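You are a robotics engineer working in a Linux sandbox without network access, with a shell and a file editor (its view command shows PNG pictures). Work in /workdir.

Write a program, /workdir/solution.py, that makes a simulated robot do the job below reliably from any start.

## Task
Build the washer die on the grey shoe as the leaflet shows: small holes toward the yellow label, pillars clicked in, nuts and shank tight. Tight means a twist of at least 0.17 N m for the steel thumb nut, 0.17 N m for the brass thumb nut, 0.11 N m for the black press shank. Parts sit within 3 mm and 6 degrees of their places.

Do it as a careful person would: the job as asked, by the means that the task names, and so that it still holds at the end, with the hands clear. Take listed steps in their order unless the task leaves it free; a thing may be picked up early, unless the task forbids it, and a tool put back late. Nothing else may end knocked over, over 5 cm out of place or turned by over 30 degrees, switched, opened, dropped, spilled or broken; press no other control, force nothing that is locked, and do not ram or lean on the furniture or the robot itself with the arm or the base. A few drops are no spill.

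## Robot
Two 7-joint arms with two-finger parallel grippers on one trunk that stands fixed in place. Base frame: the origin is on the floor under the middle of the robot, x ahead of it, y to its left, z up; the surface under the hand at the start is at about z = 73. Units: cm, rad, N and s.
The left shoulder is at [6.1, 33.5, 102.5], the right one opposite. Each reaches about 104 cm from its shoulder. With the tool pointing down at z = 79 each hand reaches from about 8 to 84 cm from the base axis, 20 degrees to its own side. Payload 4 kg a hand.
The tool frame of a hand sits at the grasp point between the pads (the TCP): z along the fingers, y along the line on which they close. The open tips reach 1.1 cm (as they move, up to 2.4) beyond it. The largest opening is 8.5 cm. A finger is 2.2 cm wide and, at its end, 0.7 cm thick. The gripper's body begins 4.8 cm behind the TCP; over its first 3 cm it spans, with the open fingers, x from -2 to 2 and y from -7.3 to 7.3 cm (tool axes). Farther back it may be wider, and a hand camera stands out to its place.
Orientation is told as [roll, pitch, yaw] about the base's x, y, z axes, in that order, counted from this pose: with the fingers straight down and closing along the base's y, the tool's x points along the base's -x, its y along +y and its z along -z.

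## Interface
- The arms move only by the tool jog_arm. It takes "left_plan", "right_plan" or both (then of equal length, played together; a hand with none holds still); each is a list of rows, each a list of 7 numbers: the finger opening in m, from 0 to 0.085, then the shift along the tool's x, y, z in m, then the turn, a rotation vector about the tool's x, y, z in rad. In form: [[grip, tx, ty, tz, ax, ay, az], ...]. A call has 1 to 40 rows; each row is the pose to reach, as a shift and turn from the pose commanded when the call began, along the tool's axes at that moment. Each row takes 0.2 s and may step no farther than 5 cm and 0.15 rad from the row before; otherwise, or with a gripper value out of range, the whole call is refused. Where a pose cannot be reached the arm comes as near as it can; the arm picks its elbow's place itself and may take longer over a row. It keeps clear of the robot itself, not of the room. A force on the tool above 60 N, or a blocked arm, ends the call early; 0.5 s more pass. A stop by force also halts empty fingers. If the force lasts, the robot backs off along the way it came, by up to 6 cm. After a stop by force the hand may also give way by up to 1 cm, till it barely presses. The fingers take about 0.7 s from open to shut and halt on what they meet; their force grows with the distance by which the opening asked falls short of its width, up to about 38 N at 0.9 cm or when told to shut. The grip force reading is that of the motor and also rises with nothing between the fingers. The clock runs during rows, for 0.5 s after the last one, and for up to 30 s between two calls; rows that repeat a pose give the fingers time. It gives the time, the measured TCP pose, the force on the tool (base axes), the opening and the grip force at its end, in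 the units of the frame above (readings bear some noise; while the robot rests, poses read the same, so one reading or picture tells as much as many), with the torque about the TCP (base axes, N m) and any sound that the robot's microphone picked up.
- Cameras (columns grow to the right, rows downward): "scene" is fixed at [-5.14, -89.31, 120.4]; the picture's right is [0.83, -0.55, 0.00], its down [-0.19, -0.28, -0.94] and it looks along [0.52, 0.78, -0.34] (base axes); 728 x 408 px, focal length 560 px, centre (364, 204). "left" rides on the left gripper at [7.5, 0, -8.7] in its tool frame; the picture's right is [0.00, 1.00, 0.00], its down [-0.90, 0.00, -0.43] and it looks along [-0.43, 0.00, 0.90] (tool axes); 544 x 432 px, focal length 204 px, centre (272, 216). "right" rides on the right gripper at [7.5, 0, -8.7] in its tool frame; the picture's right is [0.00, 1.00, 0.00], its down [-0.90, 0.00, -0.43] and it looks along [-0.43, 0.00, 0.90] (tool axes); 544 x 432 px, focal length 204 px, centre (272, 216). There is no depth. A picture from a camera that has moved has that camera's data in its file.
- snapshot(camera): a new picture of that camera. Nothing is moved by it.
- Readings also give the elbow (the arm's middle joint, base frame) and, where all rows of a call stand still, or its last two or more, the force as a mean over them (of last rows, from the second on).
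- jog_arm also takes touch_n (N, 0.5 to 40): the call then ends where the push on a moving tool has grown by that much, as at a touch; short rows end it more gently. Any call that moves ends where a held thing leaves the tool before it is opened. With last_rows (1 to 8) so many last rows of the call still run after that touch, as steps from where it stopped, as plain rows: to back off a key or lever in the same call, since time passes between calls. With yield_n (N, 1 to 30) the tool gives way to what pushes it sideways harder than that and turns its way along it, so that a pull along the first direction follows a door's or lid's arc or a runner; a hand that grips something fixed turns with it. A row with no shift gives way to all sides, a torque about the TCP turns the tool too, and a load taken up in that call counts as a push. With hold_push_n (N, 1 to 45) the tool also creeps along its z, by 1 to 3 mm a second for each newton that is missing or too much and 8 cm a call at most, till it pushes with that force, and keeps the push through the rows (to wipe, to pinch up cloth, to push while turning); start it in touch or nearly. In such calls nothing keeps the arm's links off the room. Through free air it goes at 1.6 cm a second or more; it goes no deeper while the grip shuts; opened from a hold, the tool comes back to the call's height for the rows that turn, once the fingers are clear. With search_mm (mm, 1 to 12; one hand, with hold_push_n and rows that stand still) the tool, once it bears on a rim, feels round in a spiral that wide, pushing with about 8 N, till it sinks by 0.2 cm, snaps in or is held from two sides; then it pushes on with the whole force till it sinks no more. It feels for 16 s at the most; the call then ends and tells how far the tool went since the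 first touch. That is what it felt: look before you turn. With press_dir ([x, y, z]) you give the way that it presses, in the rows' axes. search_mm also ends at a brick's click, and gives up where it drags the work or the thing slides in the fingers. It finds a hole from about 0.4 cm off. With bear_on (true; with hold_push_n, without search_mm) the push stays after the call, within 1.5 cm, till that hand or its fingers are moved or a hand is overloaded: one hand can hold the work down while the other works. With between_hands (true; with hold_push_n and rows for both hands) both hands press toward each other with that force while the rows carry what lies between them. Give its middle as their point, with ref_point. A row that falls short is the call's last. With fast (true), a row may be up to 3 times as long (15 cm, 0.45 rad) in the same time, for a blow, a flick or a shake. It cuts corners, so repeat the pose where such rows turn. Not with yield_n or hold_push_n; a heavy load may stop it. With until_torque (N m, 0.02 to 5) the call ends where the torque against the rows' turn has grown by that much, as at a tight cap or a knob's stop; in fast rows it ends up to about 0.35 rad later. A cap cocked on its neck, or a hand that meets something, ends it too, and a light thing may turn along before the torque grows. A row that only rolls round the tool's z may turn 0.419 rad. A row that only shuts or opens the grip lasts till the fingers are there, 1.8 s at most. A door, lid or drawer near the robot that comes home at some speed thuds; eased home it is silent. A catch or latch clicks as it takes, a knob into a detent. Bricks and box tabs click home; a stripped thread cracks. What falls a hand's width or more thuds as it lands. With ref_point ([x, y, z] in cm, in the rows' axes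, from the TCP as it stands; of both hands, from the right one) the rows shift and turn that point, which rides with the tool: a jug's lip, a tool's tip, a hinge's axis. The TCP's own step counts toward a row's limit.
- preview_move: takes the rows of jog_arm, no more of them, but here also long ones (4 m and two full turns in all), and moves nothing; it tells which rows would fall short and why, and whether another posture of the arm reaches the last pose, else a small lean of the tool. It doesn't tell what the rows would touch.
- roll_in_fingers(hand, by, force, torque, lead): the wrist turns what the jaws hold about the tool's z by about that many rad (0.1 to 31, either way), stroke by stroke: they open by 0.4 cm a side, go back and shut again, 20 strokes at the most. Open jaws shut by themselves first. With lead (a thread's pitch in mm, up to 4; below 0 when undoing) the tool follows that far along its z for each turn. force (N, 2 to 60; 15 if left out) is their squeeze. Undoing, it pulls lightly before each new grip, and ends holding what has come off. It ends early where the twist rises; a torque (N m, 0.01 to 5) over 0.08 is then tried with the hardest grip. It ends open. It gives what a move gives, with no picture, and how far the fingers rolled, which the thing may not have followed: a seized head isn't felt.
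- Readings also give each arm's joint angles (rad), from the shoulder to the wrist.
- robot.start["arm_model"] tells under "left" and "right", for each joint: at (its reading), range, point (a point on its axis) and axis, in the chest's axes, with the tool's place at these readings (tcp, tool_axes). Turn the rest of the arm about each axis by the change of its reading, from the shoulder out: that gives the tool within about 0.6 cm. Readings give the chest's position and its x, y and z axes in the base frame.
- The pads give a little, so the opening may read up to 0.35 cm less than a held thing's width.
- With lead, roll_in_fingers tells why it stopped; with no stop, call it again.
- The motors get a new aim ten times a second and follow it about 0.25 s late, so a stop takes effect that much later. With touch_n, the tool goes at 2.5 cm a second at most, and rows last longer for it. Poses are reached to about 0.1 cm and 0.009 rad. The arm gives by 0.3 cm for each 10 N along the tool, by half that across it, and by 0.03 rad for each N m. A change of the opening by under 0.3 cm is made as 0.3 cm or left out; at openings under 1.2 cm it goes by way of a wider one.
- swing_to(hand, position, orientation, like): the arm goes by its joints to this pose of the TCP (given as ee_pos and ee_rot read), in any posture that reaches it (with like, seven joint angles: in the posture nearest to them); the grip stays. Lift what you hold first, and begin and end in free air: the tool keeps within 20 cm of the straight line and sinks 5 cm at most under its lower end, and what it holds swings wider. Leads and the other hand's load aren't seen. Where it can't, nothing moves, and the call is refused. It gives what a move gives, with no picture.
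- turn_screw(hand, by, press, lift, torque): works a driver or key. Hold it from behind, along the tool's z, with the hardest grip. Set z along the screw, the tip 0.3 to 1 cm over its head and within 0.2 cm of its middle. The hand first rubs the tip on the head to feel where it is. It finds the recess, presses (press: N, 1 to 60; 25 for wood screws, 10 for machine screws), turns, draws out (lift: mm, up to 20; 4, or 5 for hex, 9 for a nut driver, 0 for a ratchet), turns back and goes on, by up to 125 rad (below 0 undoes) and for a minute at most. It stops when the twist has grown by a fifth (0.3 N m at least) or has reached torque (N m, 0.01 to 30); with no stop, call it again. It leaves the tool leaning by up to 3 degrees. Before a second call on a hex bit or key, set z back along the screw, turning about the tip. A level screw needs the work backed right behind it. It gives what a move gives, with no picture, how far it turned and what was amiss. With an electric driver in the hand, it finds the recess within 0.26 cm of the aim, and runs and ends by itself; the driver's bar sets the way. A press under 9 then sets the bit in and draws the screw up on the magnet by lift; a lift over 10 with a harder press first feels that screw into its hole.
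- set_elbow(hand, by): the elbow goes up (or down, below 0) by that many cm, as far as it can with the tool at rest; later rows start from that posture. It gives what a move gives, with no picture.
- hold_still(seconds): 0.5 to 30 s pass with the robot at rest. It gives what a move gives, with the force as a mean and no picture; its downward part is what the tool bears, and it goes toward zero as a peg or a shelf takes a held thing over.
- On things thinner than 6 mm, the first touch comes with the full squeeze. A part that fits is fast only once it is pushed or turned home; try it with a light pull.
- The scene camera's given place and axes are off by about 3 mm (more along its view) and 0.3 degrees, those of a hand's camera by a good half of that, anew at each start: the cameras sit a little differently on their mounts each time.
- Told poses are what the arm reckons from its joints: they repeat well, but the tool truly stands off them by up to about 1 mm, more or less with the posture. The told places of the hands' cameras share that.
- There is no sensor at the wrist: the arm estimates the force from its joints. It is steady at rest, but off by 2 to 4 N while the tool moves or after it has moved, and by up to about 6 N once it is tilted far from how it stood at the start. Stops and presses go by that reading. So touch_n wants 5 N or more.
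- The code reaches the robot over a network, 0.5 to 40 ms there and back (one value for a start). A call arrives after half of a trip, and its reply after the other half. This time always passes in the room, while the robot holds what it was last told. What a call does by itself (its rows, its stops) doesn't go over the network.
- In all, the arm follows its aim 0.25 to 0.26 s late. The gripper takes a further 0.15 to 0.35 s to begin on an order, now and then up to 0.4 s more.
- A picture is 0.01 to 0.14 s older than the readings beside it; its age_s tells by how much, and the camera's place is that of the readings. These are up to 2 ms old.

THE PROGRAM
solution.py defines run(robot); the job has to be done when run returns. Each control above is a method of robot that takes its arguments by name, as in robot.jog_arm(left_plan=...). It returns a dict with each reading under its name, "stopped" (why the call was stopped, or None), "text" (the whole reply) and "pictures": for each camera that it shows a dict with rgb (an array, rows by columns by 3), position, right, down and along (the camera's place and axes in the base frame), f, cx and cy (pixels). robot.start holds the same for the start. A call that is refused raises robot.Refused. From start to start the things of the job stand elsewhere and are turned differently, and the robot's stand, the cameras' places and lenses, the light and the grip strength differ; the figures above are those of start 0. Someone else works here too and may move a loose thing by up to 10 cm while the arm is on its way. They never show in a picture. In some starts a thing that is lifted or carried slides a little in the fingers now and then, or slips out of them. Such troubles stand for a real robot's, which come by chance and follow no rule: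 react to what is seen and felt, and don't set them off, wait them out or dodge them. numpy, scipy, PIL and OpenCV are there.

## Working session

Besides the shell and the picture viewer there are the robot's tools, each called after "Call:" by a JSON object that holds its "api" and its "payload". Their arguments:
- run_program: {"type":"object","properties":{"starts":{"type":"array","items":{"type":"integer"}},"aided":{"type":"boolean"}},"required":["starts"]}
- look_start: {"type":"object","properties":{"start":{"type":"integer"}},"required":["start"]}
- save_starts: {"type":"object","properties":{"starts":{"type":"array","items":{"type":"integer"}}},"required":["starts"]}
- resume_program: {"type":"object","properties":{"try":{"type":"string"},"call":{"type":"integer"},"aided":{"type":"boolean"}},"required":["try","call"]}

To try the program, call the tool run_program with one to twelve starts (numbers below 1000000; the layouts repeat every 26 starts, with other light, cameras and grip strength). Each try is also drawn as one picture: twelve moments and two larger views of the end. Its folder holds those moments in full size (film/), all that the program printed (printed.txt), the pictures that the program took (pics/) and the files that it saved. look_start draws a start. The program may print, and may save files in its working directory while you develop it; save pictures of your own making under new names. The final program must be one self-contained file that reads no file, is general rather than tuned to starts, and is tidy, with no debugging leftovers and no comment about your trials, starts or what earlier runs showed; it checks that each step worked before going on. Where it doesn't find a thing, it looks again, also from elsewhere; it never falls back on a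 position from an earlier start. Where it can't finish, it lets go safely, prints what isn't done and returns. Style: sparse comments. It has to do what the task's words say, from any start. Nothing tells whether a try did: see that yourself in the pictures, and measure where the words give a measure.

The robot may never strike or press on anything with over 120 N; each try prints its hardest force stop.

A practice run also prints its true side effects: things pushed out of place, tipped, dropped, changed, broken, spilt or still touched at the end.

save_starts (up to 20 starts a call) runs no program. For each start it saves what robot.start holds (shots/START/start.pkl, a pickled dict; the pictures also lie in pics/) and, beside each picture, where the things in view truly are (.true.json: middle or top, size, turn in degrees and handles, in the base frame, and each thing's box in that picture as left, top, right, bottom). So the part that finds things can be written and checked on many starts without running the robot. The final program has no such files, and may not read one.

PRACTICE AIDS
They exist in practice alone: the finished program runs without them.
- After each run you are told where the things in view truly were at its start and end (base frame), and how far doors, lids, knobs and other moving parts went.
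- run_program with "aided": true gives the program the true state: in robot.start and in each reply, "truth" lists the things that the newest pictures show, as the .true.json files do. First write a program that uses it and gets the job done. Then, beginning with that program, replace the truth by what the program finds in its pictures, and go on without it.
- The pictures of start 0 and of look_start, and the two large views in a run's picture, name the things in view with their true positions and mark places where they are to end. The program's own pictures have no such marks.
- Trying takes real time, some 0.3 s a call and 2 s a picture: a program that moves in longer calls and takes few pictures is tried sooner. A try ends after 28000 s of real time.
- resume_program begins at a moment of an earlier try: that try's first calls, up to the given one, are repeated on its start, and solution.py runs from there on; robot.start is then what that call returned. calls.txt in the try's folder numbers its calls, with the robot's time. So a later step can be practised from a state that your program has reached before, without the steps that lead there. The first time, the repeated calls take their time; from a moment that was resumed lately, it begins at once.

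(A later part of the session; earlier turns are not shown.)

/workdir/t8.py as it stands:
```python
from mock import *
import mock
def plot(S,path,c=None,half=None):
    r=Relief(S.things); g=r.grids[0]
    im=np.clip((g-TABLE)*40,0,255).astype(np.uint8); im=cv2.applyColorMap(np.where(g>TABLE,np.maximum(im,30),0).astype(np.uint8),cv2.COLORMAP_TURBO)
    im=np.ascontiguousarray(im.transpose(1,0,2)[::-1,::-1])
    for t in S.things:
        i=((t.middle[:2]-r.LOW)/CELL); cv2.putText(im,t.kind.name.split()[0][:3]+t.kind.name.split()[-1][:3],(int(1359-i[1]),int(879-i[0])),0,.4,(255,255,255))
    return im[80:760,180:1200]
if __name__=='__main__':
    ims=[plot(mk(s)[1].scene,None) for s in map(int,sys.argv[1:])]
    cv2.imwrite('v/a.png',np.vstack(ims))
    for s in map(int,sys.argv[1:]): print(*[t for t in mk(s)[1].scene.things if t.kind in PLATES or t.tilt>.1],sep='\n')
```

Call:
{"api": "run_program", "payload": {"starts": [0,1,8,9], "aided": true}}

```text
start 0: the program crashed; ended at 1277 s after 412 calls; force stops 0; side effects: none; picture: runs/009_start0/film.png
truly, at the start (base frame, cm): steel die plate middle [31.6, 13.8, 73.6], turned 159.0 degrees; small die ring middle [70.1, -50.4, 73.6], turned 115.0 degrees; large die ring middle [65.6, -41.0, 74.5], turned 171.0 degrees; blue stripper plate middle [56.4, 26.7, 73.5], turned 85.0 degrees; long punch plate middle [68.7, 28.4, 75.1], turned -93.0 degrees; green spacer plate middle [43.4, -14.4, 73.4], turned 126.0 degrees; red top plate middle [45.4, 30.7, 73.6], turned -88.0 degrees; small round punch middle [59.1, -48.3, 75.4], turned -27.0 degrees; large round punch middle [38.2, -24.4, 75.4], turned 0.0 degrees; yellow die spring middle [42.5, -1.2, 75.0], turned 169.0 degrees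; brass guide bush middle [43.5, -39.9, 75.0], turned 110.0 degrees; yellow die spring middle [66.8, -13.2, 75.0], turned 2.0 degrees; brass guide bush middle [31.1, -24.5, 75.0], turned 78.0 degrees; steel thumb nut middle [51.9, -19.2, 74.6], turned 58.0 degrees; brass thumb nut middle [70.7, -5.0, 73.7], turned 90.0 degrees; guide pillar middle [70.0, -20.0, 78.9], turned -90.0 degrees
truly, at the end (base frame, cm): steel die plate middle [57.2, -0.9, 75.8], turned -90.0 degrees; blue stripper plate middle [57.2, -1.0, 76.9], turned -90.0 degrees; long punch plate middle [49.2, 3.4, 84.4], turned -156.0 degrees; green spacer plate middle [43.4, -14.4, 73.4], turned 126.0 degrees; red top plate middle [45.4, 30.7, 73.6], turned -88.0 degrees; small round punch middle [59.1, -48.3, 75.4], turned -27.0 degrees; large round punch middle [38.2, -24.4, 75.4], turned 0.0 degrees; yellow die spring middle [57.2, -9.0, 77.2], turned 140.0 degrees; brass guide bush middle [56.8, 6.9, 84.8], turned 121.0 degrees; yellow die spring middle [57.2, 7.0, 77.2], turned 62.0 degrees; brass guide bush middle [43.5, 1.0, 78.9], turned 29.0 degrees; steel thumb nut middle [57.2, 3.0, 78.1], turned -177.0 degrees; brass thumb nut middle [70.7, -5.0, 73.7], turned 90.0 degrees; guide pillar middle [57.2, -9.0, 78.6], turned 75.0 degrees; steel thumb nut middle [57.2, -5.0, 78.1], turned -160.0 degrees; brass thumb nut middle [59.1, -21.0, 74.6], turned 58.0 degrees
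Traceback (most recent call last):
  File "solution.py", line 1613, in build
    self.insert(move)
    ~~~~~~~~~~~^^^^^^
  File "solution.py", line 1562, in insert
    raise Trouble(f'the {seat.kind.name} did not go in')
<run_path>.Trouble: the punch plate did not go in

During handling of the above exception, another exception occurred:

Traceback (most recent call last):
  File "solution.py", line 1639, in run
    if not job.build(seats):
           ~~~~~~~~~^^^^^^^
  File "solution.py", line 1623, in build
    self.put_aside(arm)
    ~~~~~~~~~~~~~~^^^^^
  File "solution.py", line 1433, in put_aside
    self.set_down(arm, target, release)
    ~~~~~~~~~~~~~^^^^^^^^^^^^^^^^^^^^^^
  File "solution.py", line 1528, in set_down
    self.go(arm, p + UP * 3, R)
    ~~~~~~~^^^^^^^^^^^^^^^^^^^^
  File "solution.py", line 1138, in go
    arm.swing(*leg)
    ~~~~~~~~~^^^^^^
  File "solution.py", line 384, in swing
    self.call('swing_to', p, R, hand=self.side, position=p.tolist(), orientation=rpy.tolist(), like=q.tolist())
    ~~~~~~~~~^^^^^^^^^^^^^^^^^^^^^^^^^^^^^^^^^^^^^^^^^^^^^^^^^^^^^^^^^^^^^^^^^^^^^^^^^^^^^^^^^^^^^^^^^^^^^^^^^^
  File "solution.py", line 350, in call
    raise Slipped(f'the {self.load.kind.name} slipped out')
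<run_path>.Slipped: the punch plate slipped out

start 1: the program crashed; ended at 235 s after 116 calls; force stops 0; side effects: none; picture: runs/009_start1/film.png
truly, at the start (base frame, cm): steel die plate middle [69.6, 17.2, 73.6], turned -9.0 degrees; small die ring middle [48.8, 13.0, 73.6], turned 20.0 degrees; large die ring middle [56.8, -24.5, 74.5], turned -91.0 degrees; blue stripper plate middle [44.3, 39.9, 73.5], turned -70.0 degrees; long punch plate middle [70.7, 38.4, 75.1], turned -92.0 degrees; green spacer plate middle [35.9, 12.1, 73.4], turned 11.0 degrees; red top plate middle [58.7, 36.7, 73.6], turned -70.0 degrees; small round punch middle [77.7, -31.8, 75.4], turned 118.0 degrees; large round punch middle [46.5, -11.1, 75.4], turned 72.0 degrees; yellow die spring middle [60.8, -36.9, 74.3], turned -177.0 degrees; brass guide bush middle [67.0, 3.6, 75.0], turned -7.0 degrees; yellow die spring middle [55.6, -7.1, 75.9], turned 23.0 degrees; brass guide bush middle [51.9, -19.3, 75.9], turned -43.0 degrees; steel thumb nut middle [71.4, -1.6, 73.7], turned -146.0 degrees; brass thumb nut middle [41.6, -30.6, 73.7], turned -68.0 degrees; guide pillar middle [70.0, -10.0, 78.9], turned -90.0 degrees
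truly, at the end (base frame, cm): steel die plate middle [69.6, 17.2, 73.6], turned -9.0 degrees; small die ring middle [48.8, 13.0, 73.6], turned 20.0 degrees; large die ring middle [56.8, -24.5, 74.5], turned -91.0 degrees; blue stripper plate middle [44.3, 39.9, 73.5], turned -70.0 degrees; long punch plate middle [70.7, 38.4, 75.1], turned -92.0 degrees; green spacer plate middle [35.9, 12.1, 73.4], turned 11.0 degrees; red top plate middle [58.7, 36.7, 73.6], turned -70.0 degrees; small round punch middle [77.7, -31.8, 75.4], turned 118.0 degrees; large round punch middle [46.5, -11.1, 75.4], turned 72.0 degrees; yellow die spring middle [60.8, -36.9, 74.3], turned -177.0 degrees; brass guide bush middle [67.0, 3.6, 75.0], turned -7.0 degrees; yellow die spring middle [55.6, -7.1, 75.9], turned 23.0 degrees; brass guide bush middle [51.9, -19.3, 75.9], turned -43.0 degrees; steel thumb nut middle [71.4, -1.6, 73.7], turned -146.0 degrees; brass thumb nut middle [41.6, -30.6, 73.7], turned -68.0 degrees; guide pillar middle [70.0, -10.0, 78.9], turned -90.0 degrees
Traceback (most recent call last):
  File "solution.py", line 1635, in run
    job.survey()
    ~~~~~~~~~~^^
  File "solution.py", line 1214, in survey
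    raise Trouble('the shoe with its label, or the board, was not found')
<run_path>.Trouble: the shoe with its label, or the board, was not found

start 8: the program ran to its end; ended at 2400 s after 704 calls; force stops 0; side effects: none; picture: runs/009_start8/film.png
truly, at the start (base frame, cm): steel die plate middle [46.0, -2.3, 73.6], turned -173.0 degrees; small die ring middle [83.8, -42.8, 73.6], turned -132.0 degrees; large die ring middle [95.5, -34.1, 73.6], turned -118.0 degrees; blue stripper plate middle [52.8, 26.9, 73.5], turned 149.0 degrees; long punch plate middle [76.4, 24.7, 75.1], turned -90.0 degrees; green spacer plate middle [49.2, 14.8, 73.4], turned 94.0 degrees; red top plate middle [68.1, 25.8, 73.6], turned -88.0 degrees; small round punch middle [56.0, 2.6, 75.4], turned 12.0 degrees; large round punch middle [88.0, -32.2, 75.4], turned 9.0 degrees; yellow die spring middle [72.1, -5.5, 75.0], turned -27.0 degrees; brass guide bush middle [68.3, -48.4, 75.0], turned -2.0 degrees; yellow die spring middle [73.5, -12.6, 75.0], turned -140.0 degrees; brass guide bush middle [74.4, -46.1, 75.0], turned 179.0 degrees; steel thumb nut middle [61.5, -30.5, 74.6], turned 125.0 degrees; brass thumb nut middle [61.8, -53.1, 73.7], turned 26.0 degrees; guide pillar middle [75.0, -20.0, 78.9], turned -90.0 degrees
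truly, at the end (base frame, cm): steel die plate middle [62.2, -0.9, 75.8], turned -90.0 degrees; blue stripper plate middle [62.2, -1.0, 76.9], turned -90.0 degrees; long punch plate middle [62.1, -1.0, 81.9], turned -90.0 degrees; green spacer plate middle [62.2, -1.0, 81.4], turned -90.0 degrees; red top plate middle [62.2, -1.0, 82.4], turned -90.0 degrees; small round punch middle [60.8, -1.1, 79.3], turned 11.0 degrees; large round punch middle [63.1, -1.1, 79.3], turned 39.0 degrees; yellow die spring middle [62.2, -9.0, 77.2], turned 33.0 degrees; brass guide bush middle [62.2, -9.0, 81.2], turned -46.0 degrees; yellow die spring middle [62.2, 7.1, 77.2], turned -111.0 degrees; brass guide bush middle [62.2, 7.0, 81.2], turned 56.0 degrees; steel thumb nut middle [62.2, 3.0, 78.1], turned 104.0 degrees; brass thumb nut middle [62.1, -5.0, 83.7], turned 12.0 degrees; guide pillar middle [62.2, -9.0, 78.6], turned 91.0 degrees; steel thumb nut middle [62.2, -5.0, 78.1], turned -87.0 degrees; brass thumb nut middle [62.1, 3.0, 83.7], turned 172.0 degrees

start 9: the program ran to its end; ended at 930 s after 389 calls; force stops 0; side effects: none; picture: runs/009_start9/film.png
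truly, at the start (base frame, cm): steel die plate middle [41.7, 5.7, 73.6], turned 80.0 degrees; small die ring middle [66.0, -34.7, 74.5], turned 18.0 degrees; large die ring middle [66.2, -2.4, 73.6], turned -30.0 degrees; blue stripper plate middle [39.5, 24.4, 73.5], turned 108.0 degrees; long punch plate middle [68.1, 28.1, 75.1], turned -84.0 degrees; green spacer plate middle [69.4, 10.6, 73.4], turned -81.0 degrees; red top plate middle [50.1, 45.2, 73.6], turned 22.0 degrees; small round punch middle [70.7, -3.9, 75.4], turned -135.0 degrees; large round punch middle [54.6, -38.4, 76.3], turned -52.0 degrees; yellow die spring middle [68.0, 10.7, 75.8], turned -121.0 degrees; brass guide bush middle [41.7, -25.5, 75.0], turned 119.0 degrees; yellow die spring middle [65.6, -8.6, 75.0], turned -53.0 degrees; brass guide bush middle [78.9, -15.3, 75.0], turned -87.0 degrees; steel thumb nut middle [52.9, -15.2, 74.6], turned -55.0 degrees; brass thumb nut middle [72.7, -8.4, 73.7], turned -153.0 degrees; guide pillar middle [70.0, -15.0, 78.9], turned -90.0 degrees
truly, at the end (base frame, cm): steel die plate middle [57.2, 4.0, 75.8], turned -90.0 degrees; small die ring middle [53.6, 3.8, 76.0], turned -91.0 degrees; large die ring middle [58.2, 4.0, 76.3], turned -103.0 degrees; blue stripper plate middle [39.9, 3.9, 73.5], turned 30.0 degrees; long punch plate middle [68.1, 28.1, 75.1], turned -84.0 degrees; green spacer plate middle [69.4, 10.6, 73.4], turned -81.0 degrees; red top plate middle [50.1, 45.2, 73.6], turned 22.0 degrees; small round punch middle [70.7, -3.9, 75.4], turned -135.0 degrees; large round punch middle [54.6, -38.4, 76.3], turned -52.0 degrees; yellow die spring middle [68.0, 10.7, 75.8], turned -121.0 degrees; brass guide bush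 middle [41.7, -25.5, 75.0], turned 119.0 degrees; yellow die spring middle [65.6, -8.6, 75.0], turned -53.0 degrees; brass guide bush middle [78.9, -15.3, 75.0], turned -87.0 degrees; steel thumb nut middle [52.9, -15.2, 74.6], turned -55.0 degrees; brass thumb nut middle [72.7, -8.4, 73.7], turned -153.0 degrees; guide pillar middle [70.0, -15.0, 78.9], turned -90.0 degrees
Not done: stripper plate
```

```bash
cd /workdir
grep -v "^    #" runs/009_start8/log.txt | cut -c1-200 | tail -n +26; tail -2 runs/009_start8/log.txt | cut -c1-200
```

```text
  <large punch [ 88.01 -32.18  75.42] tilt 0 yaw -0.0 s 0.55>
  <press shank [ 49.94 -36.45  74.2 ] tilt 90 yaw 98.4 s 0.67>
  <small punch [56.07  2.6  75.43] tilt 0 yaw 0.0 s 0.31>
  checkpoint 111
MOVE <die plate [45.97 -2.31 73.6 ] tilt 0 yaw -173.4 s 0.67> left seat cost 0.02 slant 0 across 0 low 0.2 play 1.8
  seen <die plate [45.98 -2.31 73.6 ] tilt 0 yaw -173.4 s 0.59> moved [ 0.  0. -0.]
  gripped 5.4 off [ 0.02 -0.02  0.04]
  lowered: left 0.02 xy [-0.02 -0.02]
  checkpoint 128
MOVE <large die ring [ 95.63 -34.12  73.6 ] tilt 0 yaw -0.0 s 0.61> right <large die ring [48.  -4.  73.6] tilt 0 yaw 150.0 s 0.00> cost 3.19 slant 0.68 across 0.5 low 0.55 play 1.8
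  seen <large die ring [ 95.69 -34.18  73.6 ] tilt 0 yaw 15.0 s 0.64> moved [ 0.06 -0.06 -0.  ]
  gripped 2.44 off [0.04 0.01 0.  ]
  set <large die ring [47.99 -4.01 73.56] tilt 0 yaw 149.7 s 0.00> [-0.01 -0.02 -0.04]
  checkpoint 149
MOVE <large die ring [47.99 -4.01 73.6 ] tilt 0 yaw 150.0 s 1.00> right seat cost 0.24 slant 0 across 0 low 0.55 play 1.8
  seen <large die ring [48.05 -4.08 73.6 ] tilt 0 yaw -105.0 s 0.67> moved [ 0.06 -0.07 -0.  ]
  gripped 2.48 off [-0.01  0.04 -0.01]
  lowered: left 0.82 xy [0.04 0.01]
  checkpoint 168
MOVE <small die ring [ 83.82 -42.86  73.6 ] tilt 0 yaw -0.0 s 0.69> right <small die ring [48.  -4.  73.6] tilt 0 yaw -165.0 s 0.00> cost 2.76 slant 0.25 across 0 low 0.18 play 1.8
  seen <small die ring [ 83.75 -42.86  73.6 ] tilt 0 yaw -15.0 s 0.84> moved [-0.07  0.   -0.  ]
  gripped 1.59 off [ 0.02  0.07 -0.  ]
  set <small die ring [47.99 -3.99 73.56] tilt 0 yaw -164.8 s 0.00> [-0.02  0.02 -0.04]
  checkpoint 187
MOVE <small die ring [47.99 -3.99 73.6 ] tilt 0 yaw -165.0 s 1.00> right seat cost 0.24 slant 0 across 0 low 0.55 play 1.8
  seen <small die ring [48.01 -3.96 73.6 ] tilt 0 yaw 15.0 s 0.72> moved [ 0.02  0.03 -0.  ]
  gripped 1.59 off [ 0.   -0.01  0.03]
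  lowered: left 1.18 xy [0.04 0.02]
  searched: left 0.74 xy [0.01 0.03]
  checkpoint 206
MOVE <stripper plate [52.8  26.96 73.5 ] tilt 0 yaw 149.0 s 0.84> left seat cost 0.22 slant 0 across 0 low 0.2 play 1.8
  seen <stripper plate [52.75 26.99 73.5 ] tilt 0 yaw 149.0 s 0.86> moved [-0.05  0.03 -0.  ]
TROUBLE the fingers did not close on the stripper plate
search 15 [<stripper plate [48.85 34.85 73.5 ] tilt 0 yaw 150.8 s 0.81>] missing []
MOVE <stripper plate [48.85 34.85 73.5 ] tilt 0 yaw 150.8 s 0.81> left seat cost 0.02 slant 0 across 0 low 0.2 play 1.8
  seen <stripper plate [48.86 34.86 73.5 ] tilt 0 yaw 150.7 s 0.85> moved [ 0.01  0.01 -0.  ]
  gripped 5.4 off [ 0.04  0.02 -0.05]
  lowered: left -0.03 xy [0.01 0.  ]
  checkpoint 241
MOVE <steel thumb nut [ 61.55 -30.46  74.6 ] tilt 0 yaw -0.0 s 0.74> right seat cost 0.21 slant 0 across 0 low 0.35 play 1.8
  seen <steel thumb nut [ 61.56 -30.48  74.6 ] tilt 0 yaw 105.0 s 0.69> moved [ 0.01 -0.02 -0.  ]
  gripped 2.36 off [-0.02 -0.   -0.01]
  lowered: left 0.74 xy [-0. -0.]
  searched: left 0.69 xy [-0.02  0.01]
  rolled: left 0.32
  rolled: left 0.03
  rolled: left -0.14
  checkpoint 264
MOVE <steel thumb nut [79.53 -5.69 73.7 ] tilt 0 yaw -0.0 s 0.80> right <steel thumb nut [48.  -4.  73.7] tilt 0 yaw -165.0 s 0.00> cost 2.31 slant 0.25 across 0 low 0.35 play 1.8
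  seen <steel thumb nut [79.58 -5.75 73.7 ] tilt 0 yaw 15.0 s 0.77> moved [ 0.05 -0.06 -0.  ]
  gripped 2.36 off [-0.02  0.   -0.02]
  set <steel thumb nut [48.02 -4.01 73.7 ] tilt 0 yaw -165.0 s 0.00> [ 0.02 -0.01  0.  ]
  checkpoint 280
MOVE <steel thumb nut [48.02 -4.01 73.7 ] tilt 0 yaw -165.0 s 1.00> right seat cost 0.02 slant 0 across 0 low 0.35 play 1.8
  seen <steel thumb nut [48.03 -3.95 73.7 ] tilt 0 yaw -165.0 s 0.59> moved [ 0.01  0.06 -0.  ]
  gripped 2.36 off [ 0.01 -0.02 -0.01]
  lowered: left 0.74 xy [-0.04 -0.06]
  searched: left 0.6 xy [-0.03 -0.1 ]
  rolled: left 0.46
  rolled: left 0.06
  rolled: left 0.02
  checkpoint 302
MOVE <guide pillar [ 75.06 -19.95  78.9 ] tilt 0 yaw -0.6 s 0.46> right seat cost 1.14 slant 0.25 across 0.5 low 6.5 play 1.8
  seen <guide pillar [ 75.25 -19.82  78.9 ] tilt 0 yaw 60.0 s 0.26> moved [0.19 0.13 0.  ]
  gripped 1.59 off [ 0.02  0.02 -0.01]
  lowered: left 1.59 xy [ 0.08 -0.04]
  searched: left 1.58 xy [ 0.74 -0.81]
  lowered: left 1.57 xy [ 0.5  -0.92]
  searched: left 1.59 xy [ 1.5  -1.29]
  lowered: left 1.57 xy [ 1.33 -1.29]
  searched: left 1.57 xy [ 1.33 -1.25]
  lowered: left 1.56 xy [ 1.29 -1.28]
  searched: left 1.55 xy [ 1.31 -1.29]
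TROUBLE the guide pillar did not go in
  set <guide pillar [48.05 -3.98 77.95] tilt 0 yaw -180.0 s 0.00> [ 0.04  0.02 -0.05]
MOVE <guide pillar [48.07 -3.98 78.  ] tilt 0 yaw 180.0 s 1.00> right seat cost 0.02 slant 0 across 0 low 6.5 play 1.8
  seen <guide pillar [48.3  -4.05 78.  ] tilt 0 yaw 15.0 s 0.47> moved [ 0.23 -0.07 -0.  ]
  gripped 1.59 off [ 0.03 -0.01 -0.05]
  lowered: left 1.61 xy [0.05 0.02]
  searched: left 0.14 xy [-0.24 -0.37]
  push touch 0.12
  pushed 0.01
  checkpoint 363
MOVE <guide pillar [ 75.07 -25.01  78.9 ] tilt 0 yaw 0.5 s 0.50> right seat cost 1.14 slant 0.25 across 0.5 low 6.5 play 1.8
  seen <guide pillar [ 75.02 -25.14  78.9 ] tilt 0 yaw 60.0 s 0.55> moved [-0.05 -0.13 -0.  ]
  gripped 1.56 off [ 0.02  0.01 -0.03]
  lowered: left 1.59 xy [ 0.07 -0.01]
  searched: left 0.13 xy [ 0.18 -0.23]
  push touch 0.01
  pushed -0.13
  checkpoint 387
MOVE <die spring [ 73.6  -12.55  75.  ] tilt 0 yaw 0.0 s 0.83> right seat cost 2.02 slant 0.25 across 0.5 low 2.1 play 1.8
  seen <die spring [ 73.55 -12.68  75.  ] tilt 0 yaw 60.0 s 0.74> moved [-0.04 -0.13 -0.  ]
  gripped 2.52 off [ 0.03 -0.04  0.  ]
  lowered: left -0.01 xy [-0.01 -0.07]
  checkpoint 403
MOVE <die spring [72.13 -5.49 75.  ] tilt 0 yaw 0.0 s 0.79> right seat cost 2.6 slant -0.25 across -0.5 low 2.1 play 1.8
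  seen <die spring [72.16 -5.53 75.  ] tilt 0 yaw -120.0 s 0.73> moved [ 0.03 -0.04 -0.  ]
  gripped 2.56 off [ 0.04 -0.01 -0.02]
  lowered: left 0.01 xy [ 0.02 -0.01]
  checkpoint 420
MOVE <guide bush [ 68.4  -48.46  74.97] tilt 0 yaw -0.0 s 0.72> right seat cost 1.47 slant 0 across 0 low 1.6 play 1.8
  seen <guide bush [ 68.32 -48.41  74.97] tilt 0 yaw 120.0 s 0.75> moved [-0.08  0.05  0.  ]
  gripped 2.28 off [-0.01 -0.03 -0.  ]
  lowered: left -0.01 xy [0.02 0.03]
  checkpoint 436
MOVE <guide bush [ 74.45 -46.15  74.97] tilt 0 yaw 0.0 s 0.71> right seat cost 2.59 slant 0.25 across 0.5 low 1.6 play 1.8
  seen <guide bush [ 74.49 -46.26  74.97] tilt 0 yaw -75.0 s 0.67> moved [ 0.04 -0.11 -0.  ]
  gripped 2.24 off [-0.06  0.01  0.03]
TROUBLE the right arm cannot go there: it found no way there; nothing moved
  set <guide bush [48.01 -3.96 74.95] tilt 0 yaw -179.7 s 0.00> [ 0.01  0.03 -0.02]
MOVE <guide bush [48.01 -3.96 74.96] tilt 0 yaw 180.0 s 1.00> left seat cost 1.67 slant 0 across 0 low 1.6 play 1.8
  seen <guide bush [48.12 -3.94 74.96] tilt 0 yaw 90.0 s 0.81> moved [ 0.1   0.02 -0.  ]
  gripped 2.24 off [-0.07 -0.    0.  ]
  lowered: left -0.0 xy [-0.02 -0.03]
  checkpoint 474
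MOVE <punch plate [76.45 24.71 75.1 ] tilt 0 yaw -89.8 s 0.76> left <punch plate [48.  38.  75.1] tilt 0 yaw -150.0 s 0.00> cost 1.86 slant 0.2 across 0 low 0.2 play 1.1
  seen <punch plate [76.43 24.71 75.1 ] tilt 0 yaw -89.8 s 0.75> moved [-0.02 -0.   -0.  ]
  gripped 5.4 off [ 0.03 -0.03 -0.01]
  set <punch plate [48.04 37.97 75.08] tilt 0 yaw -149.8 s 0.00> [ 0.04 -0.03 -0.02]
  checkpoint 489
MOVE <punch plate [48.04 37.98 75.1 ] tilt 0 yaw -150.0 s 1.00> left seat cost 0.03 slant 0 across 0 low 0.2 play 1.8
  seen <punch plate [48.08 37.99 75.1 ] tilt 0 yaw -149.9 s 0.71> moved [ 0.04  0.01 -0.  ]
  gripped 5.4 off [ 0.04 -0.02 -0.03]
  lowered: left 0.2 xy [-0.01 -0.02]
  checkpoint 508
MOVE <large punch [ 88.01 -32.18  75.42] tilt 0 yaw -0.0 s 0.55> right <large punch [48.   -4.   75.42] tilt 0 yaw -90.0 s 0.00> cost 2.58 slant 0.5 across 0.5 low 3.9 play 1.8
  seen <large punch [ 88.06 -32.23  75.42] tilt 0 yaw 30.0 s 0.62> moved [ 0.06 -0.05 -0.  ]
  gripped 2.4 off [-0.01 -0.01 -0.  ]
  set <large punch [48.04 -4.03 75.4 ] tilt 0 yaw -90.3 s 0.00> [ 0.06 -0.02 -0.03]
  checkpoint 528
MOVE <large punch [48.03 -4.03 75.42] tilt 0 yaw -90.0 s 1.00> right seat cost 0.62 slant 0 across 0 low 3.9 play 1.8
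  seen <large punch [48.06 -3.94 75.42] tilt 0 yaw 105.0 s 0.55> moved [ 0.03  0.09 -0.  ]
  gripped 2.36 off [ 0.   -0.01  0.03]
  lowered: left 0.81 xy [ 0.02 -0.01]
  checkpoint 545
MOVE <small punch [56.07  2.6  75.43] tilt 0 yaw 0.0 s 0.31> right seat cost 2.07 slant 0 across 0 low 3.9 play 1.8
  seen <small punch [56.06  2.6  75.43] tilt 0 yaw 0.0 s 0.53> moved [-0.02 -0.   -0.  ]
  gripped 1.48 off [-0.04  0.04 -0.02]
  lowered: left 0.74 xy [0.04 0.06]
  checkpoint 563
MOVE <spacer plate [49.19 14.81 73.4 ] tilt 0 yaw 94.1 s 0.77> right seat cost 0.89 slant 0 across 0 low 0.16 play 1.8
  seen <spacer plate [49.18 14.8  73.4 ] tilt 0 yaw 94.0 s 0.71> moved [-0.01 -0.01 -0.  ]
  gripped 5.4 off [-0.02  0.05 -0.02]
  lowered: left 0.2 xy [ 0.08 -0.01]
  checkpoint 582
MOVE <top plate [68.14 25.77 73.6 ] tilt 0 yaw 91.9 s 0.86> left seat cost 0.21 slant 0 across 0 low 0.2 play 1.8
  seen <top plate [68.1  25.78 73.6 ] tilt 0 yaw -88.1 s 0.89> moved [-0.04  0.01  0.  ]
  gripped 5.4 off [-0.01 -0.01 -0.02]
  lowered: left 0.19 xy [0.03 0.05]
  checkpoint 602
MOVE <brass thumb nut [ 43.01 -13.02  73.7 ] tilt 0 yaw 0.0 s 0.78> left seat cost 0.01 slant 0 across 0 low 0.5 play 1.8
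  seen <brass thumb nut [ 43.01 -13.02  73.7 ] tilt 0 yaw -180.0 s 0.78> moved [ 0.01  0.01 -0.  ]
  gripped 2.4 off [ 0.01 -0.04  0.01]
  lowered: left 0.96 xy [-0.02 -0.02]
  searched: left 0.95 xy [ 0.08 -0.  ]
  lowered: left 0.95 xy [ 0.05 -0.  ]
  searched: left 0.95 xy [-0.2   0.01]
  lowered: left 0.94 xy [-0.17  0.02]
  searched: left 0.92 xy [-0.03 -0.01]
  rolled: left 0.68
  rolled: left 0.52
  rolled: left 0.43
  checkpoint 631
MOVE <brass thumb nut [ 61.8  -53.09  73.7 ] tilt 0 yaw -0.0 s 0.75> right seat cost 0.21 slant 0 across 0 low 0.5 play 1.8
  seen <brass thumb nut [ 61.8  -53.09  73.7 ] tilt 0 yaw 90.0 s 0.74> moved [ 0.  0. -0.]
  gripped 2.4 off [-0.01 -0.04  0.03]
  lowered: left 0.94 xy [0.01 0.05]
  searched: left 0.92 xy [0.06 0.08]
  lowered: left 0.92 xy [0.04 0.08]
  searched: left 0.93 xy [-0.15  0.11]
  lowered: left 0.91 xy [-0.11  0.1 ]
  searched: left 0.87 xy [-0.07 -0.07]
  rolled: left 0.68
  rolled: left 0.5
  rolled: left 0.39
  checkpoint 661
MOVE <press shank [ 49.94 -36.45  74.2 ] tilt 90 yaw 98.4 s 0.67> right <press shank [ 46.   -30.    75.53] tilt 0 yaw 150.0 s 0.00> cost 2.51 slant 0.68 across 0 low 3.0 play 1.8
  seen <press shank [ 49.92 -36.48  74.2 ] tilt 90 yaw 97.2 s 0.67> moved [-0.01 -0.02  0.  ]
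  gripped 2.48 off [0.03 0.05 0.  ]
  set <press shank [ 45.99 -30.03  75.61] tilt 0 yaw 149.9 s 0.00> [ 0.01 -0.03  0.08]
  checkpoint 679
MOVE <press shank [ 45.98 -30.03  75.53] tilt 0 yaw 150.0 s 1.00> right seat cost 0.03 slant 0 across 0 low 3.0 play 1.8
  seen <press shank [ 46.05 -30.01  75.53] tilt 0 yaw -0.0 s 0.81> moved [0.07 0.02 0.  ]
  gripped 2.48 off [ 0.01  0.05 -0.04]
  lowered: left 0.67 xy [0.   0.02]
  searched: left 0.67 xy [-0.17 -0.15]
  rolled: left 0.35
  rolled: left 0.26
  checkpoint 700
    #702 5478s r swing  [ 48.04 -23.57  96.34] F [-0.5  1.8 -2.8] w 8.53 0.0 
    #703 5485s r swing  [ 33.99 -46.   100.01] F [ 0.9  2.8 -2.3] w 8.53 0.1 
```

View /workdir/runs/009_start8/film.png

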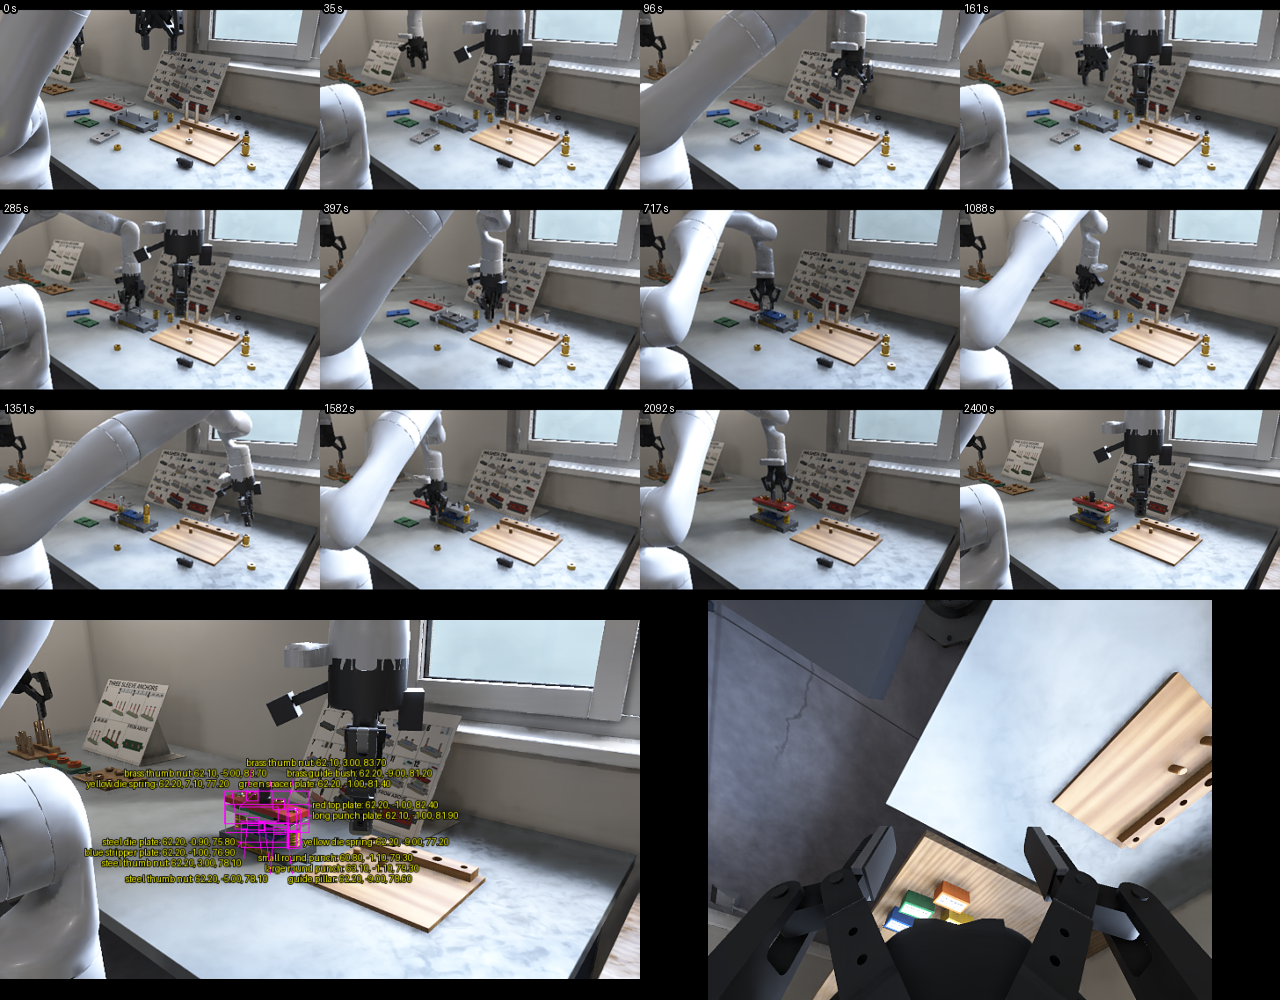

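```bash
cd /workdir && ls runs/009_start8 runs/009_start8/film; grep -E "roll_|snap|click|thud|crack" runs/009_start8/log.txt | cut -c1-330; sed -n '/MOVE <guide pillar \[ 75.07/,/checkpoint/p' runs/009_start8/log.txt | cut -c1-300
```

```text
runs/009_start8:
calls.txt
film
film.png
log.txt
notes.pkl
pics
printed.txt
solution.py

runs/009_start8/film:
00_0s.png
01_35s.png
02_96s.png
03_161s.png
04_285s.png
05_397s.png
06_717s.png
07_1088s.png
08_1351s.png
09_1582s.png
10_2092s.png
11_2400s.png
    #258 961s r roll_ {'by': 30, 'lead': 1.25, 'torque': 0.24} [62.25  2.99 80.46] F [ 1.2  1.1 -0.6] w 3.52 0.1 fingers rolled: 16.406 | strokes: 6
    #259 1068s r roll_ {'by': 30, 'lead': 1.25, 'torque': 0.24} [62.24  3.   80.17] F [-0.8  1.3 -2.9] w 3.52 0.0 fingers rolled: 15.882 | strokes: 6
    #260 1132s r roll_ {'by': 30, 'lead': 1.25, 'torque': 0.24} [62.22  3.   80.  ] F [-0.9  1.6 -2.1] w 3.52 0.1 fingers rolled: 5.166 | strokes: 4 | stopped: the twist at the wrist rose to the torque asked for
    #296 1373s r roll_ {'by': 30, 'lead': 1.25, 'torque': 0.24} [62.25 -4.98 80.6 ] F [-0.5  1.2 -4.6] w 3.52 0.0 fingers rolled: 13.614 | strokes: 5
    #297 1503s r roll_ {'by': 30, 'lead': 1.25, 'torque': 0.24} [62.2 -5.  80.2] F [-0.9  2.1 -1.5] w 3.52 0.0 fingers rolled: 15.708 | strokes: 6
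    #298 1597s r roll_ {'by': 30, 'lead': 1.25, 'torque': 0.24} [62.3  -5.07 80.16] F [ 1.2  1.6 -1.6] w 3.52 0.0 fingers rolled: 8.308 | strokes: 5 | stopped: the twist at the wrist rose to the torque asked for
    #360 1895s r jog_a {'hold_push_n': 45} [62.36 -8.9  86.01] F [-14.9  -3.7  44.8] w 0.0 33.0 heard: snap
    #384 1956s r jog_a {'hold_push_n': 45} [62.39  6.47 86.07] F [-15.1  -8.6  44.9] w 0.0 33.0 heard: snap
    #625 3533s l roll_ {'by': 30, 'lead': 1.25, 'torque': 0.24} [62.21  3.18 86.35] F [-0.3 -0.9 -0.8] w 3.52 0.0 fingers rolled: 14.661 | strokes: 6
    #626 3831s l roll_ {'by': 30, 'lead': 1.25, 'torque': 0.24} [62.16  3.13 86.19] F [ 1.5 -1.2 -0.7] w 3.52 0.1 fingers rolled: 15.708 | strokes: 6
    #627 4035s l roll_ {'by': 30, 'lead': 1.25, 'torque': 0.24} [62.09  3.24 86.1 ] F [ 0.  -0.2 -1.8] w 3.52 0.1 fingers rolled: 7.4 | strokes: 5 | stopped: the twist at the wrist rose to the torque asked for
    #655 4608s r roll_ {'by': 30, 'lead': 1.25, 'torque': 0.24} [62.19 -4.98 86.33] F [ 0.1  5.1 -3.2] w 3.52 0.0 fingers rolled: 13.614 | strokes: 5
    #656 4850s r roll_ {'by': 30, 'lead': 1.25, 'torque': 0.24} [62.08 -4.85 86.15] F [ 1.4  2.9 -2. ] w 3.52 0.1 fingers rolled: 15.708 | strokes: 6
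    #657 5000s r roll_ {'by': 30, 'lead': 1.25, 'torque': 0.24} [62.17 -4.93 86.04] F [ 0.6  2.3 -0.7] w 3.52 0.1 fingers rolled: 8.29 | strokes: 5 | stopped: the twist at the wrist rose to the torque asked for
    #695 5385s r roll_ {'by': 30, 'lead': 1.25, 'torque': 0.16} [62.16 -1.05 87.65] F [-0.3  3.5 -0.2] w 3.76 0.0 fingers rolled: 16.232 | strokes: 6
    #696 5467s r roll_ {'by': 30, 'lead': 1.25, 'torque': 0.16} [62.21 -1.02 87.56] F [-0.4  2.8  0.1] w 3.8 0.0 fingers rolled: 2.182 | strokes: 3 | stopped: the twist at the wrist rose to the torque asked for
MOVE <guide pillar [ 75.07 -25.01  78.9 ] tilt 0 yaw 0.5 s 0.50> right seat cost 1.14 slant 0.25 across 0.5 low 6.5 play 1.8
    #364 1902s r jog_a  [62.15 -8.96 87.82] F [ 0.4  1.7 -1.1] w 5.64 0.1 
    #365 1905s r swing  [ 75.03 -25.06  89.54] F [-1.9  3.6 -3.2] w 5.64 0.0 
    #366 look right [ 70.28 -33.3   96.4 ]
  seen <guide pillar [ 75.02 -25.14  78.9 ] tilt 0 yaw 60.0 s 0.55> moved [-0.05 -0.13 -0.  ]
    #367 1907s r jog_a  [ 74.97 -25.17  87.24] F [ 0.3  2.2 -1.6] w 3.44 0.1 
    #368 1910s r jog_a {'touch_n': 6} [ 74.97 -25.19  83.04] F [ 0.7  1.  -1.8] w 3.44 0.1 
    #369 1913s r jog_a  [ 74.97 -25.19  83.03] F [ 0.8  0.9 -1.8] w 1.56 43.0 
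  gripped 1.56 off [ 0.02  0.01 -0.03]
    #370 1915s r jog_a  [ 75.03 -25.19  85.54] F [-1.3  2.4 -5.6] w 1.56 43.0 
    #371 1917s r jog_a  [ 74.95 -25.14  89.35] F [-1.2  3.3 -5. ] w 1.56 42.6 
    #372 1921s r swing  [62.26  6.96 89.32] F [-2.2  2.1 -5.6] w 1.56 42.7 
    #373 1923s r jog_a  [62.25  6.94 86.88] F [-0.8  4.5 -5.4] w 1.56 43.6 
    #374 look right [62.15 -2.62 93.67]
    #375 1925s r jog_a  [62.29  6.95 84.85] F [-0.8  3.1 -3.9] w 1.56 43.3 
    #376 1929s r jog_a {'touch_n': 6} [62.33  6.98 84.32] F [-0.5  2.5 -2.6] w 1.56 42.9 stopped in row 6 (right hand): touch
    #377 1931s r jog_a {'touch_n': 6} [62.32  6.96 84.32] F [-0.8  3.1 -2.7] w 1.56 43.2 stopped in row 4 (right hand): touch
  lowered: left 1.59 xy [ 0.07 -0.01]
    #378 1941s r jog_a {'hold_push_n': 10, 'search_mm': 4} [62.43  6.74 82.86] F [-1.6  3.1 -3.1] w 1.56 43.5 the right tool went since the first touch: [0.11, -0.2, -1.47] | stopped in row 3 (right hand): it sank and bears again, or is held from two sides; the commanded pose is now the measured one
  searched: left 0.13 xy [ 0.18 -0.23]
    #379 1943s r jog_a  [62.42  6.74 82.85] F [-1.4  3.  -3.1] w 2.48 0.1 
    #380 1945s r jog_a  [62.49  6.77 87.34] F [ 0.8  3.9 -4. ] w 2.48 0.0 
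    #381 1947s r jog_a  [62.43  6.71 87.35] F [ 0.6  4.  -3.8] w 0.0 34.9 
    #382 1948s r jog_a  [62.26  6.39 87.15] F [-0.6  3.2 -2.6] w 0.0 34.5 
    #383 1951s r jog_a {'touch_n': 6} [62.36  6.43 86.21] F [0.  3.  1.9] w 0.0 32.9 
  push touch 0.01
    #384 1956s r jog_a {'hold_push_n': 45} [62.39  6.47 86.07] F [-15.1  -8.6  44.9] w 0.0 33.0 heard: snap
  pushed -0.13
    #385 1958s r jog_a  [62.36  6.45 86.09] F [-2.4  0.9  8.3] w 0.0 33.0 
    #386 1960s r jog_a  [62.31  6.41 87.22] F [-0.7  2.8 -2.5] w 8.53 0.0 
    #387 look right [62.35 -3.17 94.  ]
  checkpoint 387
```

```bash
cd /workdir && grep -v "^    #" runs/009_start0/log.txt | cut -c1-170 | tail -n +27 | grep -v checkpoint | tail -52; echo; grep -v "^    #" runs/009_start9/log.txt | cut -c1-200 | grep -v checkpoint | sed -n '/^MOVE/,$p'
```

```text
MOVE <steel thumb nut [ 54.62 -13.11  74.2 ] tilt 0 yaw -0.0 s 0.53> right seat cost 1.57 slant 0 across 0 low 0.65 play 1.8
  seen <steel thumb nut [ 54.61 -13.19  74.2 ] tilt 0 yaw 90.0 s 0.48> moved [-0.01 -0.09 -0.  ]
TROUBLE the fingers did not close on the steel thumb nut
search 15 [<steel thumb nut [ 53.11 -13.06  73.7 ] tilt 0 yaw -0.0 s 0.53>] missing []
MOVE <steel thumb nut [ 53.11 -13.06  73.7 ] tilt 0 yaw -0.0 s 0.53> right seat cost 1.31 slant 0 across 0 low 0.35 play 1.1
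  seen <steel thumb nut [ 53.1  -13.07  73.7 ] tilt 0 yaw 90.0 s 0.59> moved [-0.   -0.01 -0.  ]
  gripped 2.35 off [-0.03 -0.01 -0.01]
  lowered: left 0.75 xy [0.01 0.02]
  searched: left 0.61 xy [-0.02  0.  ]
  rolled: left 0.36
  rolled: left 0.14
  rolled: left 0.07
MOVE <guide pillar [ 69.99 -24.99  78.9 ] tilt 0 yaw -0.1 s 0.42> right seat cost 0.01 slant 0 across 0 low 6.5 play 1.8
  seen <guide pillar [ 70.1  -24.89  78.9 ] tilt 0 yaw -135.0 s 0.50> moved [ 0.11  0.1  -0.  ]
  gripped 1.6 off [ 0.    0.01 -0.04]
  lowered: left 0.14 xy [0.07 0.02]
  push touch 0.1
  pushed -0.05
MOVE <guide pillar [ 69.99 -20.    78.9 ] tilt 0 yaw 0.0 s 0.46> right seat cost 0.02 slant 0 across 0 low 6.5 play 1.8
  seen <guide pillar [ 70.12 -20.    78.9 ] tilt 0 yaw 180.0 s 0.34> moved [ 0.13 -0.   -0.  ]
  gripped 1.6 off [-0.03  0.01  0.03]
  lowered: left 0.13 xy [-0.04  0.04]
  push touch 0.1
  pushed -0.02
MOVE <die spring [ 66.77 -13.2   75.  ] tilt 0 yaw 0.0 s 0.78> right seat cost 1.47 slant 0 across 0 low 2.1 play 1.8
  seen <die spring [ 66.77 -13.15  75.  ] tilt 0 yaw 75.0 s 0.77> moved [ 0.    0.05 -0.  ]
  gripped 2.52 off [-0.03  0.03 -0.  ]
  lowered: left -0.01 xy [0.04 0.03]
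MOVE <die spring [42.55 -1.25 75.  ] tilt 0 yaw 0.0 s 0.74> right seat cost 1.48 slant 0 across 0 low 2.1 play 1.8
  seen <die spring [42.64 -1.28 75.  ] tilt 0 yaw 165.0 s 0.66> moved [ 0.09 -0.04 -0.  ]
  gripped 2.55 off [ 0.02  0.   -0.  ]
  lowered: left 0.0 xy [ 0.   -0.06]
MOVE <guide bush [ 43.44 -39.92  74.96] tilt 0 yaw 0.0 s 0.75> right seat cost 1.49 slant 0 across 0 low 1.6 play 1.8
  seen <guide bush [ 43.44 -39.85  74.96] tilt 0 yaw 120.0 s 0.76> moved [-0.    0.07 -0.  ]
  gripped 2.24 off [-0.04 -0.01 -0.01]
  lowered: left -0.02 xy [-0.    0.02]
MOVE <guide bush [ 31.1  -24.56  74.97] tilt 0 yaw -0.0 s 0.70> left seat cost 1.72 slant 0 across 0 low 1.6 play 1.8
  seen <guide bush [ 31.11 -24.55  74.97] tilt 0 yaw 150.0 s 0.74> moved [0.   0.02 0.  ]
  gripped 2.24 off [ 0.02  0.01 -0.06]
  lowered: left -0.01 xy [-0.05  0.01]
MOVE <punch plate [68.69 28.41 75.1 ] tilt 0 yaw -92.9 s 0.81> left seat cost 0.02 slant 0 across 0 low 0.2 play 1.8
  seen <punch plate [68.71 28.45 75.1 ] tilt 0 yaw -92.9 s 0.87> moved [0.02 0.04 0.  ]
  gripped 5.4 off [ 0.02 -0.03  0.03]
  lowered: left 1.61 xy [0.03 0.03]
  searched: left 1.33 xy [-0.07  0.05]
  lowered: left 1.32 xy [-0.07  0.05]
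  searched: left 1.17 xy [0.04 0.13]
  lowered: left 1.18 xy [0.04 0.12]
  searched: left 1.16 xy [-0.1  0.1]
  lowered: left 1.15 xy [-0.09  0.1 ]
  searched: left 1.14 xy [0.02 0.1 ]
TROUBLE the punch plate did not go in

MOVE <die plate [41.75  5.72 73.6 ] tilt 0 yaw 80.4 s 0.75> left seat cost 0.02 slant 0 across 0 low 0.2 play 1.8
  seen <die plate [41.71  5.74 73.6 ] tilt 0 yaw 80.2 s 0.70> moved [-0.04  0.03  0.  ]
  gripped 5.4 off [0.04 0.06 0.  ]
  lowered: left 0.01 xy [-0.04 -0.03]
MOVE <large die ring [66.33 -2.41 73.6 ] tilt 0 yaw 0.0 s 0.61> right seat cost 0.47 slant 0 across 0 low 0.55 play 1.8
  seen <large die ring [66.31 -2.32 73.6 ] tilt 0 yaw -165.0 s 0.63> moved [-0.02  0.09 -0.  ]
  gripped 2.41 off [0.04 0.01 0.  ]
  lowered: left 1.16 xy [0.01 0.04]
  searched: left 0.82 xy [-0.14 -0.15]
MOVE <small die ring [ 66.17 -34.74  74.5 ] tilt 0 yaw -0.0 s 0.68> right seat cost 0.24 slant 0 across 0 low 0.55 play 1.8
  seen <small die ring [ 66.15 -34.69  74.5 ] tilt 0 yaw -180.0 s 0.74> moved [-0.02  0.06 -0.  ]
  gripped 1.55 off [-0.04 -0.02  0.03]
  lowered: left 1.21 xy [-0.16  0.09]
  searched: left 1.09 xy [-1.2  -0.37]
  lowered: left 1.09 xy [-1.2  -0.36]
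  searched: left 1.05 xy [-1.17 -0.47]
MOVE <stripper plate [39.5  24.36 73.5 ] tilt 0 yaw 108.3 s 0.76> right seat cost 0.01 slant 0 across 0 low 0.2 play 1.8
  seen <stripper plate [39.6  24.53 73.5 ] tilt 0 yaw 108.3 s 0.81> moved [ 0.1   0.16 -0.  ]
  gripped 5.4 off [ 0.04 -0.03 -0.04]
  lowered: left 1.16 xy [ 0.04 -0.01]
  searched: left 1.07 xy [ 0.03 -0.02]
  lowered: left 1.06 xy [ 0.02 -0.01]
  searched: left 0.89 xy [ 0.09 -0.01]
  lowered: left 0.89 xy [ 0.1  -0.02]
  searched: left 0.86 xy [0.12 0.14]
  lowered: left 0.86 xy [0.12 0.13]
  searched: left 0.78 xy [0.17 0.38]
TROUBLE the stripper plate did not go in
  set <stripper plate [40.07  4.05 73.79] tilt 0 yaw -135.1 s 0.00> [0.06 0.05 0.29]
MOVE <stripper plate [40.07  4.05 73.5 ] tilt 0 yaw -135.0 s 1.00> right seat cost 0.02 slant 0 across 0 low 0.2 play 1.8
  seen <stripper plate [39.75  3.87 73.5 ] tilt 0 yaw -135.0 s 0.81> moved [-0.32 -0.18 -0.  ]
  gripped 5.4 off [-0.03 -0.01  0.03]
  lowered: left 0.71 xy [0.02 0.02]
  searched: left 0.69 xy [0.03 0.13]
  lowered: left 0.69 xy [0.04 0.12]
  searched: left 0.67 xy [-0.01  0.02]
  lowered: left 0.67 xy [-0.02  0.02]
  searched: left 0.66 xy [-0.01  0.14]
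  lowered: left 0.66 xy [-0.01  0.14]
  searched: left 0.63 xy [-0.07  0.03]
TROUBLE the stripper plate did not go in
  set <stripper plate [39.99  4.   73.59] tilt 0 yaw 29.9 s 0.00> [-0.01  0.    0.09]
MOVE <stripper plate [39.98  4.   73.5 ] tilt 0 yaw 30.0 s 1.00> right seat cost 0.02 slant 0 across 0 low 0.2 play 1.8
  seen <stripper plate [40.03  4.   73.5 ] tilt 0 yaw 29.8 s 0.79> moved [ 0.05 -0.   -0.  ]
  gripped 5.4 off [-0.   -0.01 -0.04]
  lowered: left 0.65 xy [0.02 0.02]
  searched: left 0.65 xy [0.05 0.11]
  lowered: left 0.65 xy [0.05 0.1 ]
  searched: left 0.61 xy [-0.    0.11]
  lowered: left 0.62 xy [0.02 0.11]
  searched: left 0.51 xy [-0.05  0.18]
  lowered: left 0.51 xy [-0.05  0.18]
  searched: left 0.51 xy [-0.07  0.28]
TROUBLE the stripper plate did not go in
  set <stripper plate [39.99  3.98 73.45] tilt 0 yaw 30.0 s 0.00> [-0.01 -0.01 -0.05]
MOVE <stripper plate [39.99  3.98 73.5 ] tilt 0 yaw 30.0 s 1.00> right seat cost 0.02 slant 0 across 0 low 0.2 play 1.8
  seen <stripper plate [40.15  4.02 73.5 ] tilt 0 yaw 30.2 s 0.81> moved [ 0.16  0.03 -0.  ]
  gripped 5.4 off [0.   0.01 0.02]
  lowered: left 0.67 xy [0.02 0.01]
  searched: left 0.66 xy [0.02 0.1 ]
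  lowered: left 0.66 xy [0.01 0.09]
  searched: left 0.63 xy [-0.02  0.01]
  lowered: left 0.63 xy [-0.03  0.02]
  searched: left 0.65 xy [-0.    0.12]
  lowered: left 0.65 xy [-0.    0.12]
  searched: left 0.59 xy [-0.08  0.04]
TROUBLE the stripper plate did not go in
  set <stripper plate [40.01  3.99 73.5 ] tilt 0 yaw -135.1 s 0.00> [ 0.02 -0.01 -0.  ]
MOVE <stripper plate [40.01  3.99 73.5 ] tilt 0 yaw -135.0 s 1.00> right seat cost 0.02 slant 0 across 0 low 0.2 play 1.8
  seen <stripper plate [39.98  4.04 73.5 ] tilt 0 yaw -135.1 s 0.82> moved [-0.04  0.05 -0.  ]
  gripped 5.4 off [-0.02  0.02  0.01]
  lowered: left 0.68 xy [-0.    0.03]
  searched: left 0.68 xy [0.02 0.13]
  lowered: left 0.68 xy [0.04 0.13]
  searched: left 0.64 xy [-0.03  0.02]
  lowered: left 0.64 xy [-0.03  0.03]
  searched: left 0.63 xy [-0.    0.14]
  lowered: left 0.63 xy [-0.    0.14]
  searched: left 0.62 xy [-0.08  0.04]
TROUBLE the stripper plate did not go in
  set <stripper plate [40.01  4.02 73.52] tilt 0 yaw 30.1 s 0.00> [-0.    0.01  0.02]
MOVE <stripper plate [40.01  4.02 73.5 ] tilt 0 yaw 30.0 s 1.00> right seat cost 0.02 slant 0 across 0 low 0.2 play 1.8
  seen <stripper plate [40.05  3.98 73.5 ] tilt 0 yaw 30.3 s 0.80> moved [ 0.04 -0.04 -0.  ]
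  gripped 5.4 off [-0.02  0.05 -0.  ]
  lowered: left 0.66 xy [-0.01  0.01]
  searched: left 0.61 xy [-0.   -0.02]
  lowered: left 0.61 xy [-0.01 -0.02]
  searched: left 0.63 xy [0.05 0.07]
  lowered: left 0.63 xy [0.05 0.07]
  searched: left 0.61 xy [-0.03 -0.01]
  lowered: left 0.61 xy [-0.03 -0.01]
  searched: left 0.61 xy [0.01 0.08]
TROUBLE the stripper plate did not go in
  set <stripper plate [40.    3.98 73.5 ] tilt 0 yaw 29.8 s 0.00> [ 0.   -0.02 -0.  ]
```

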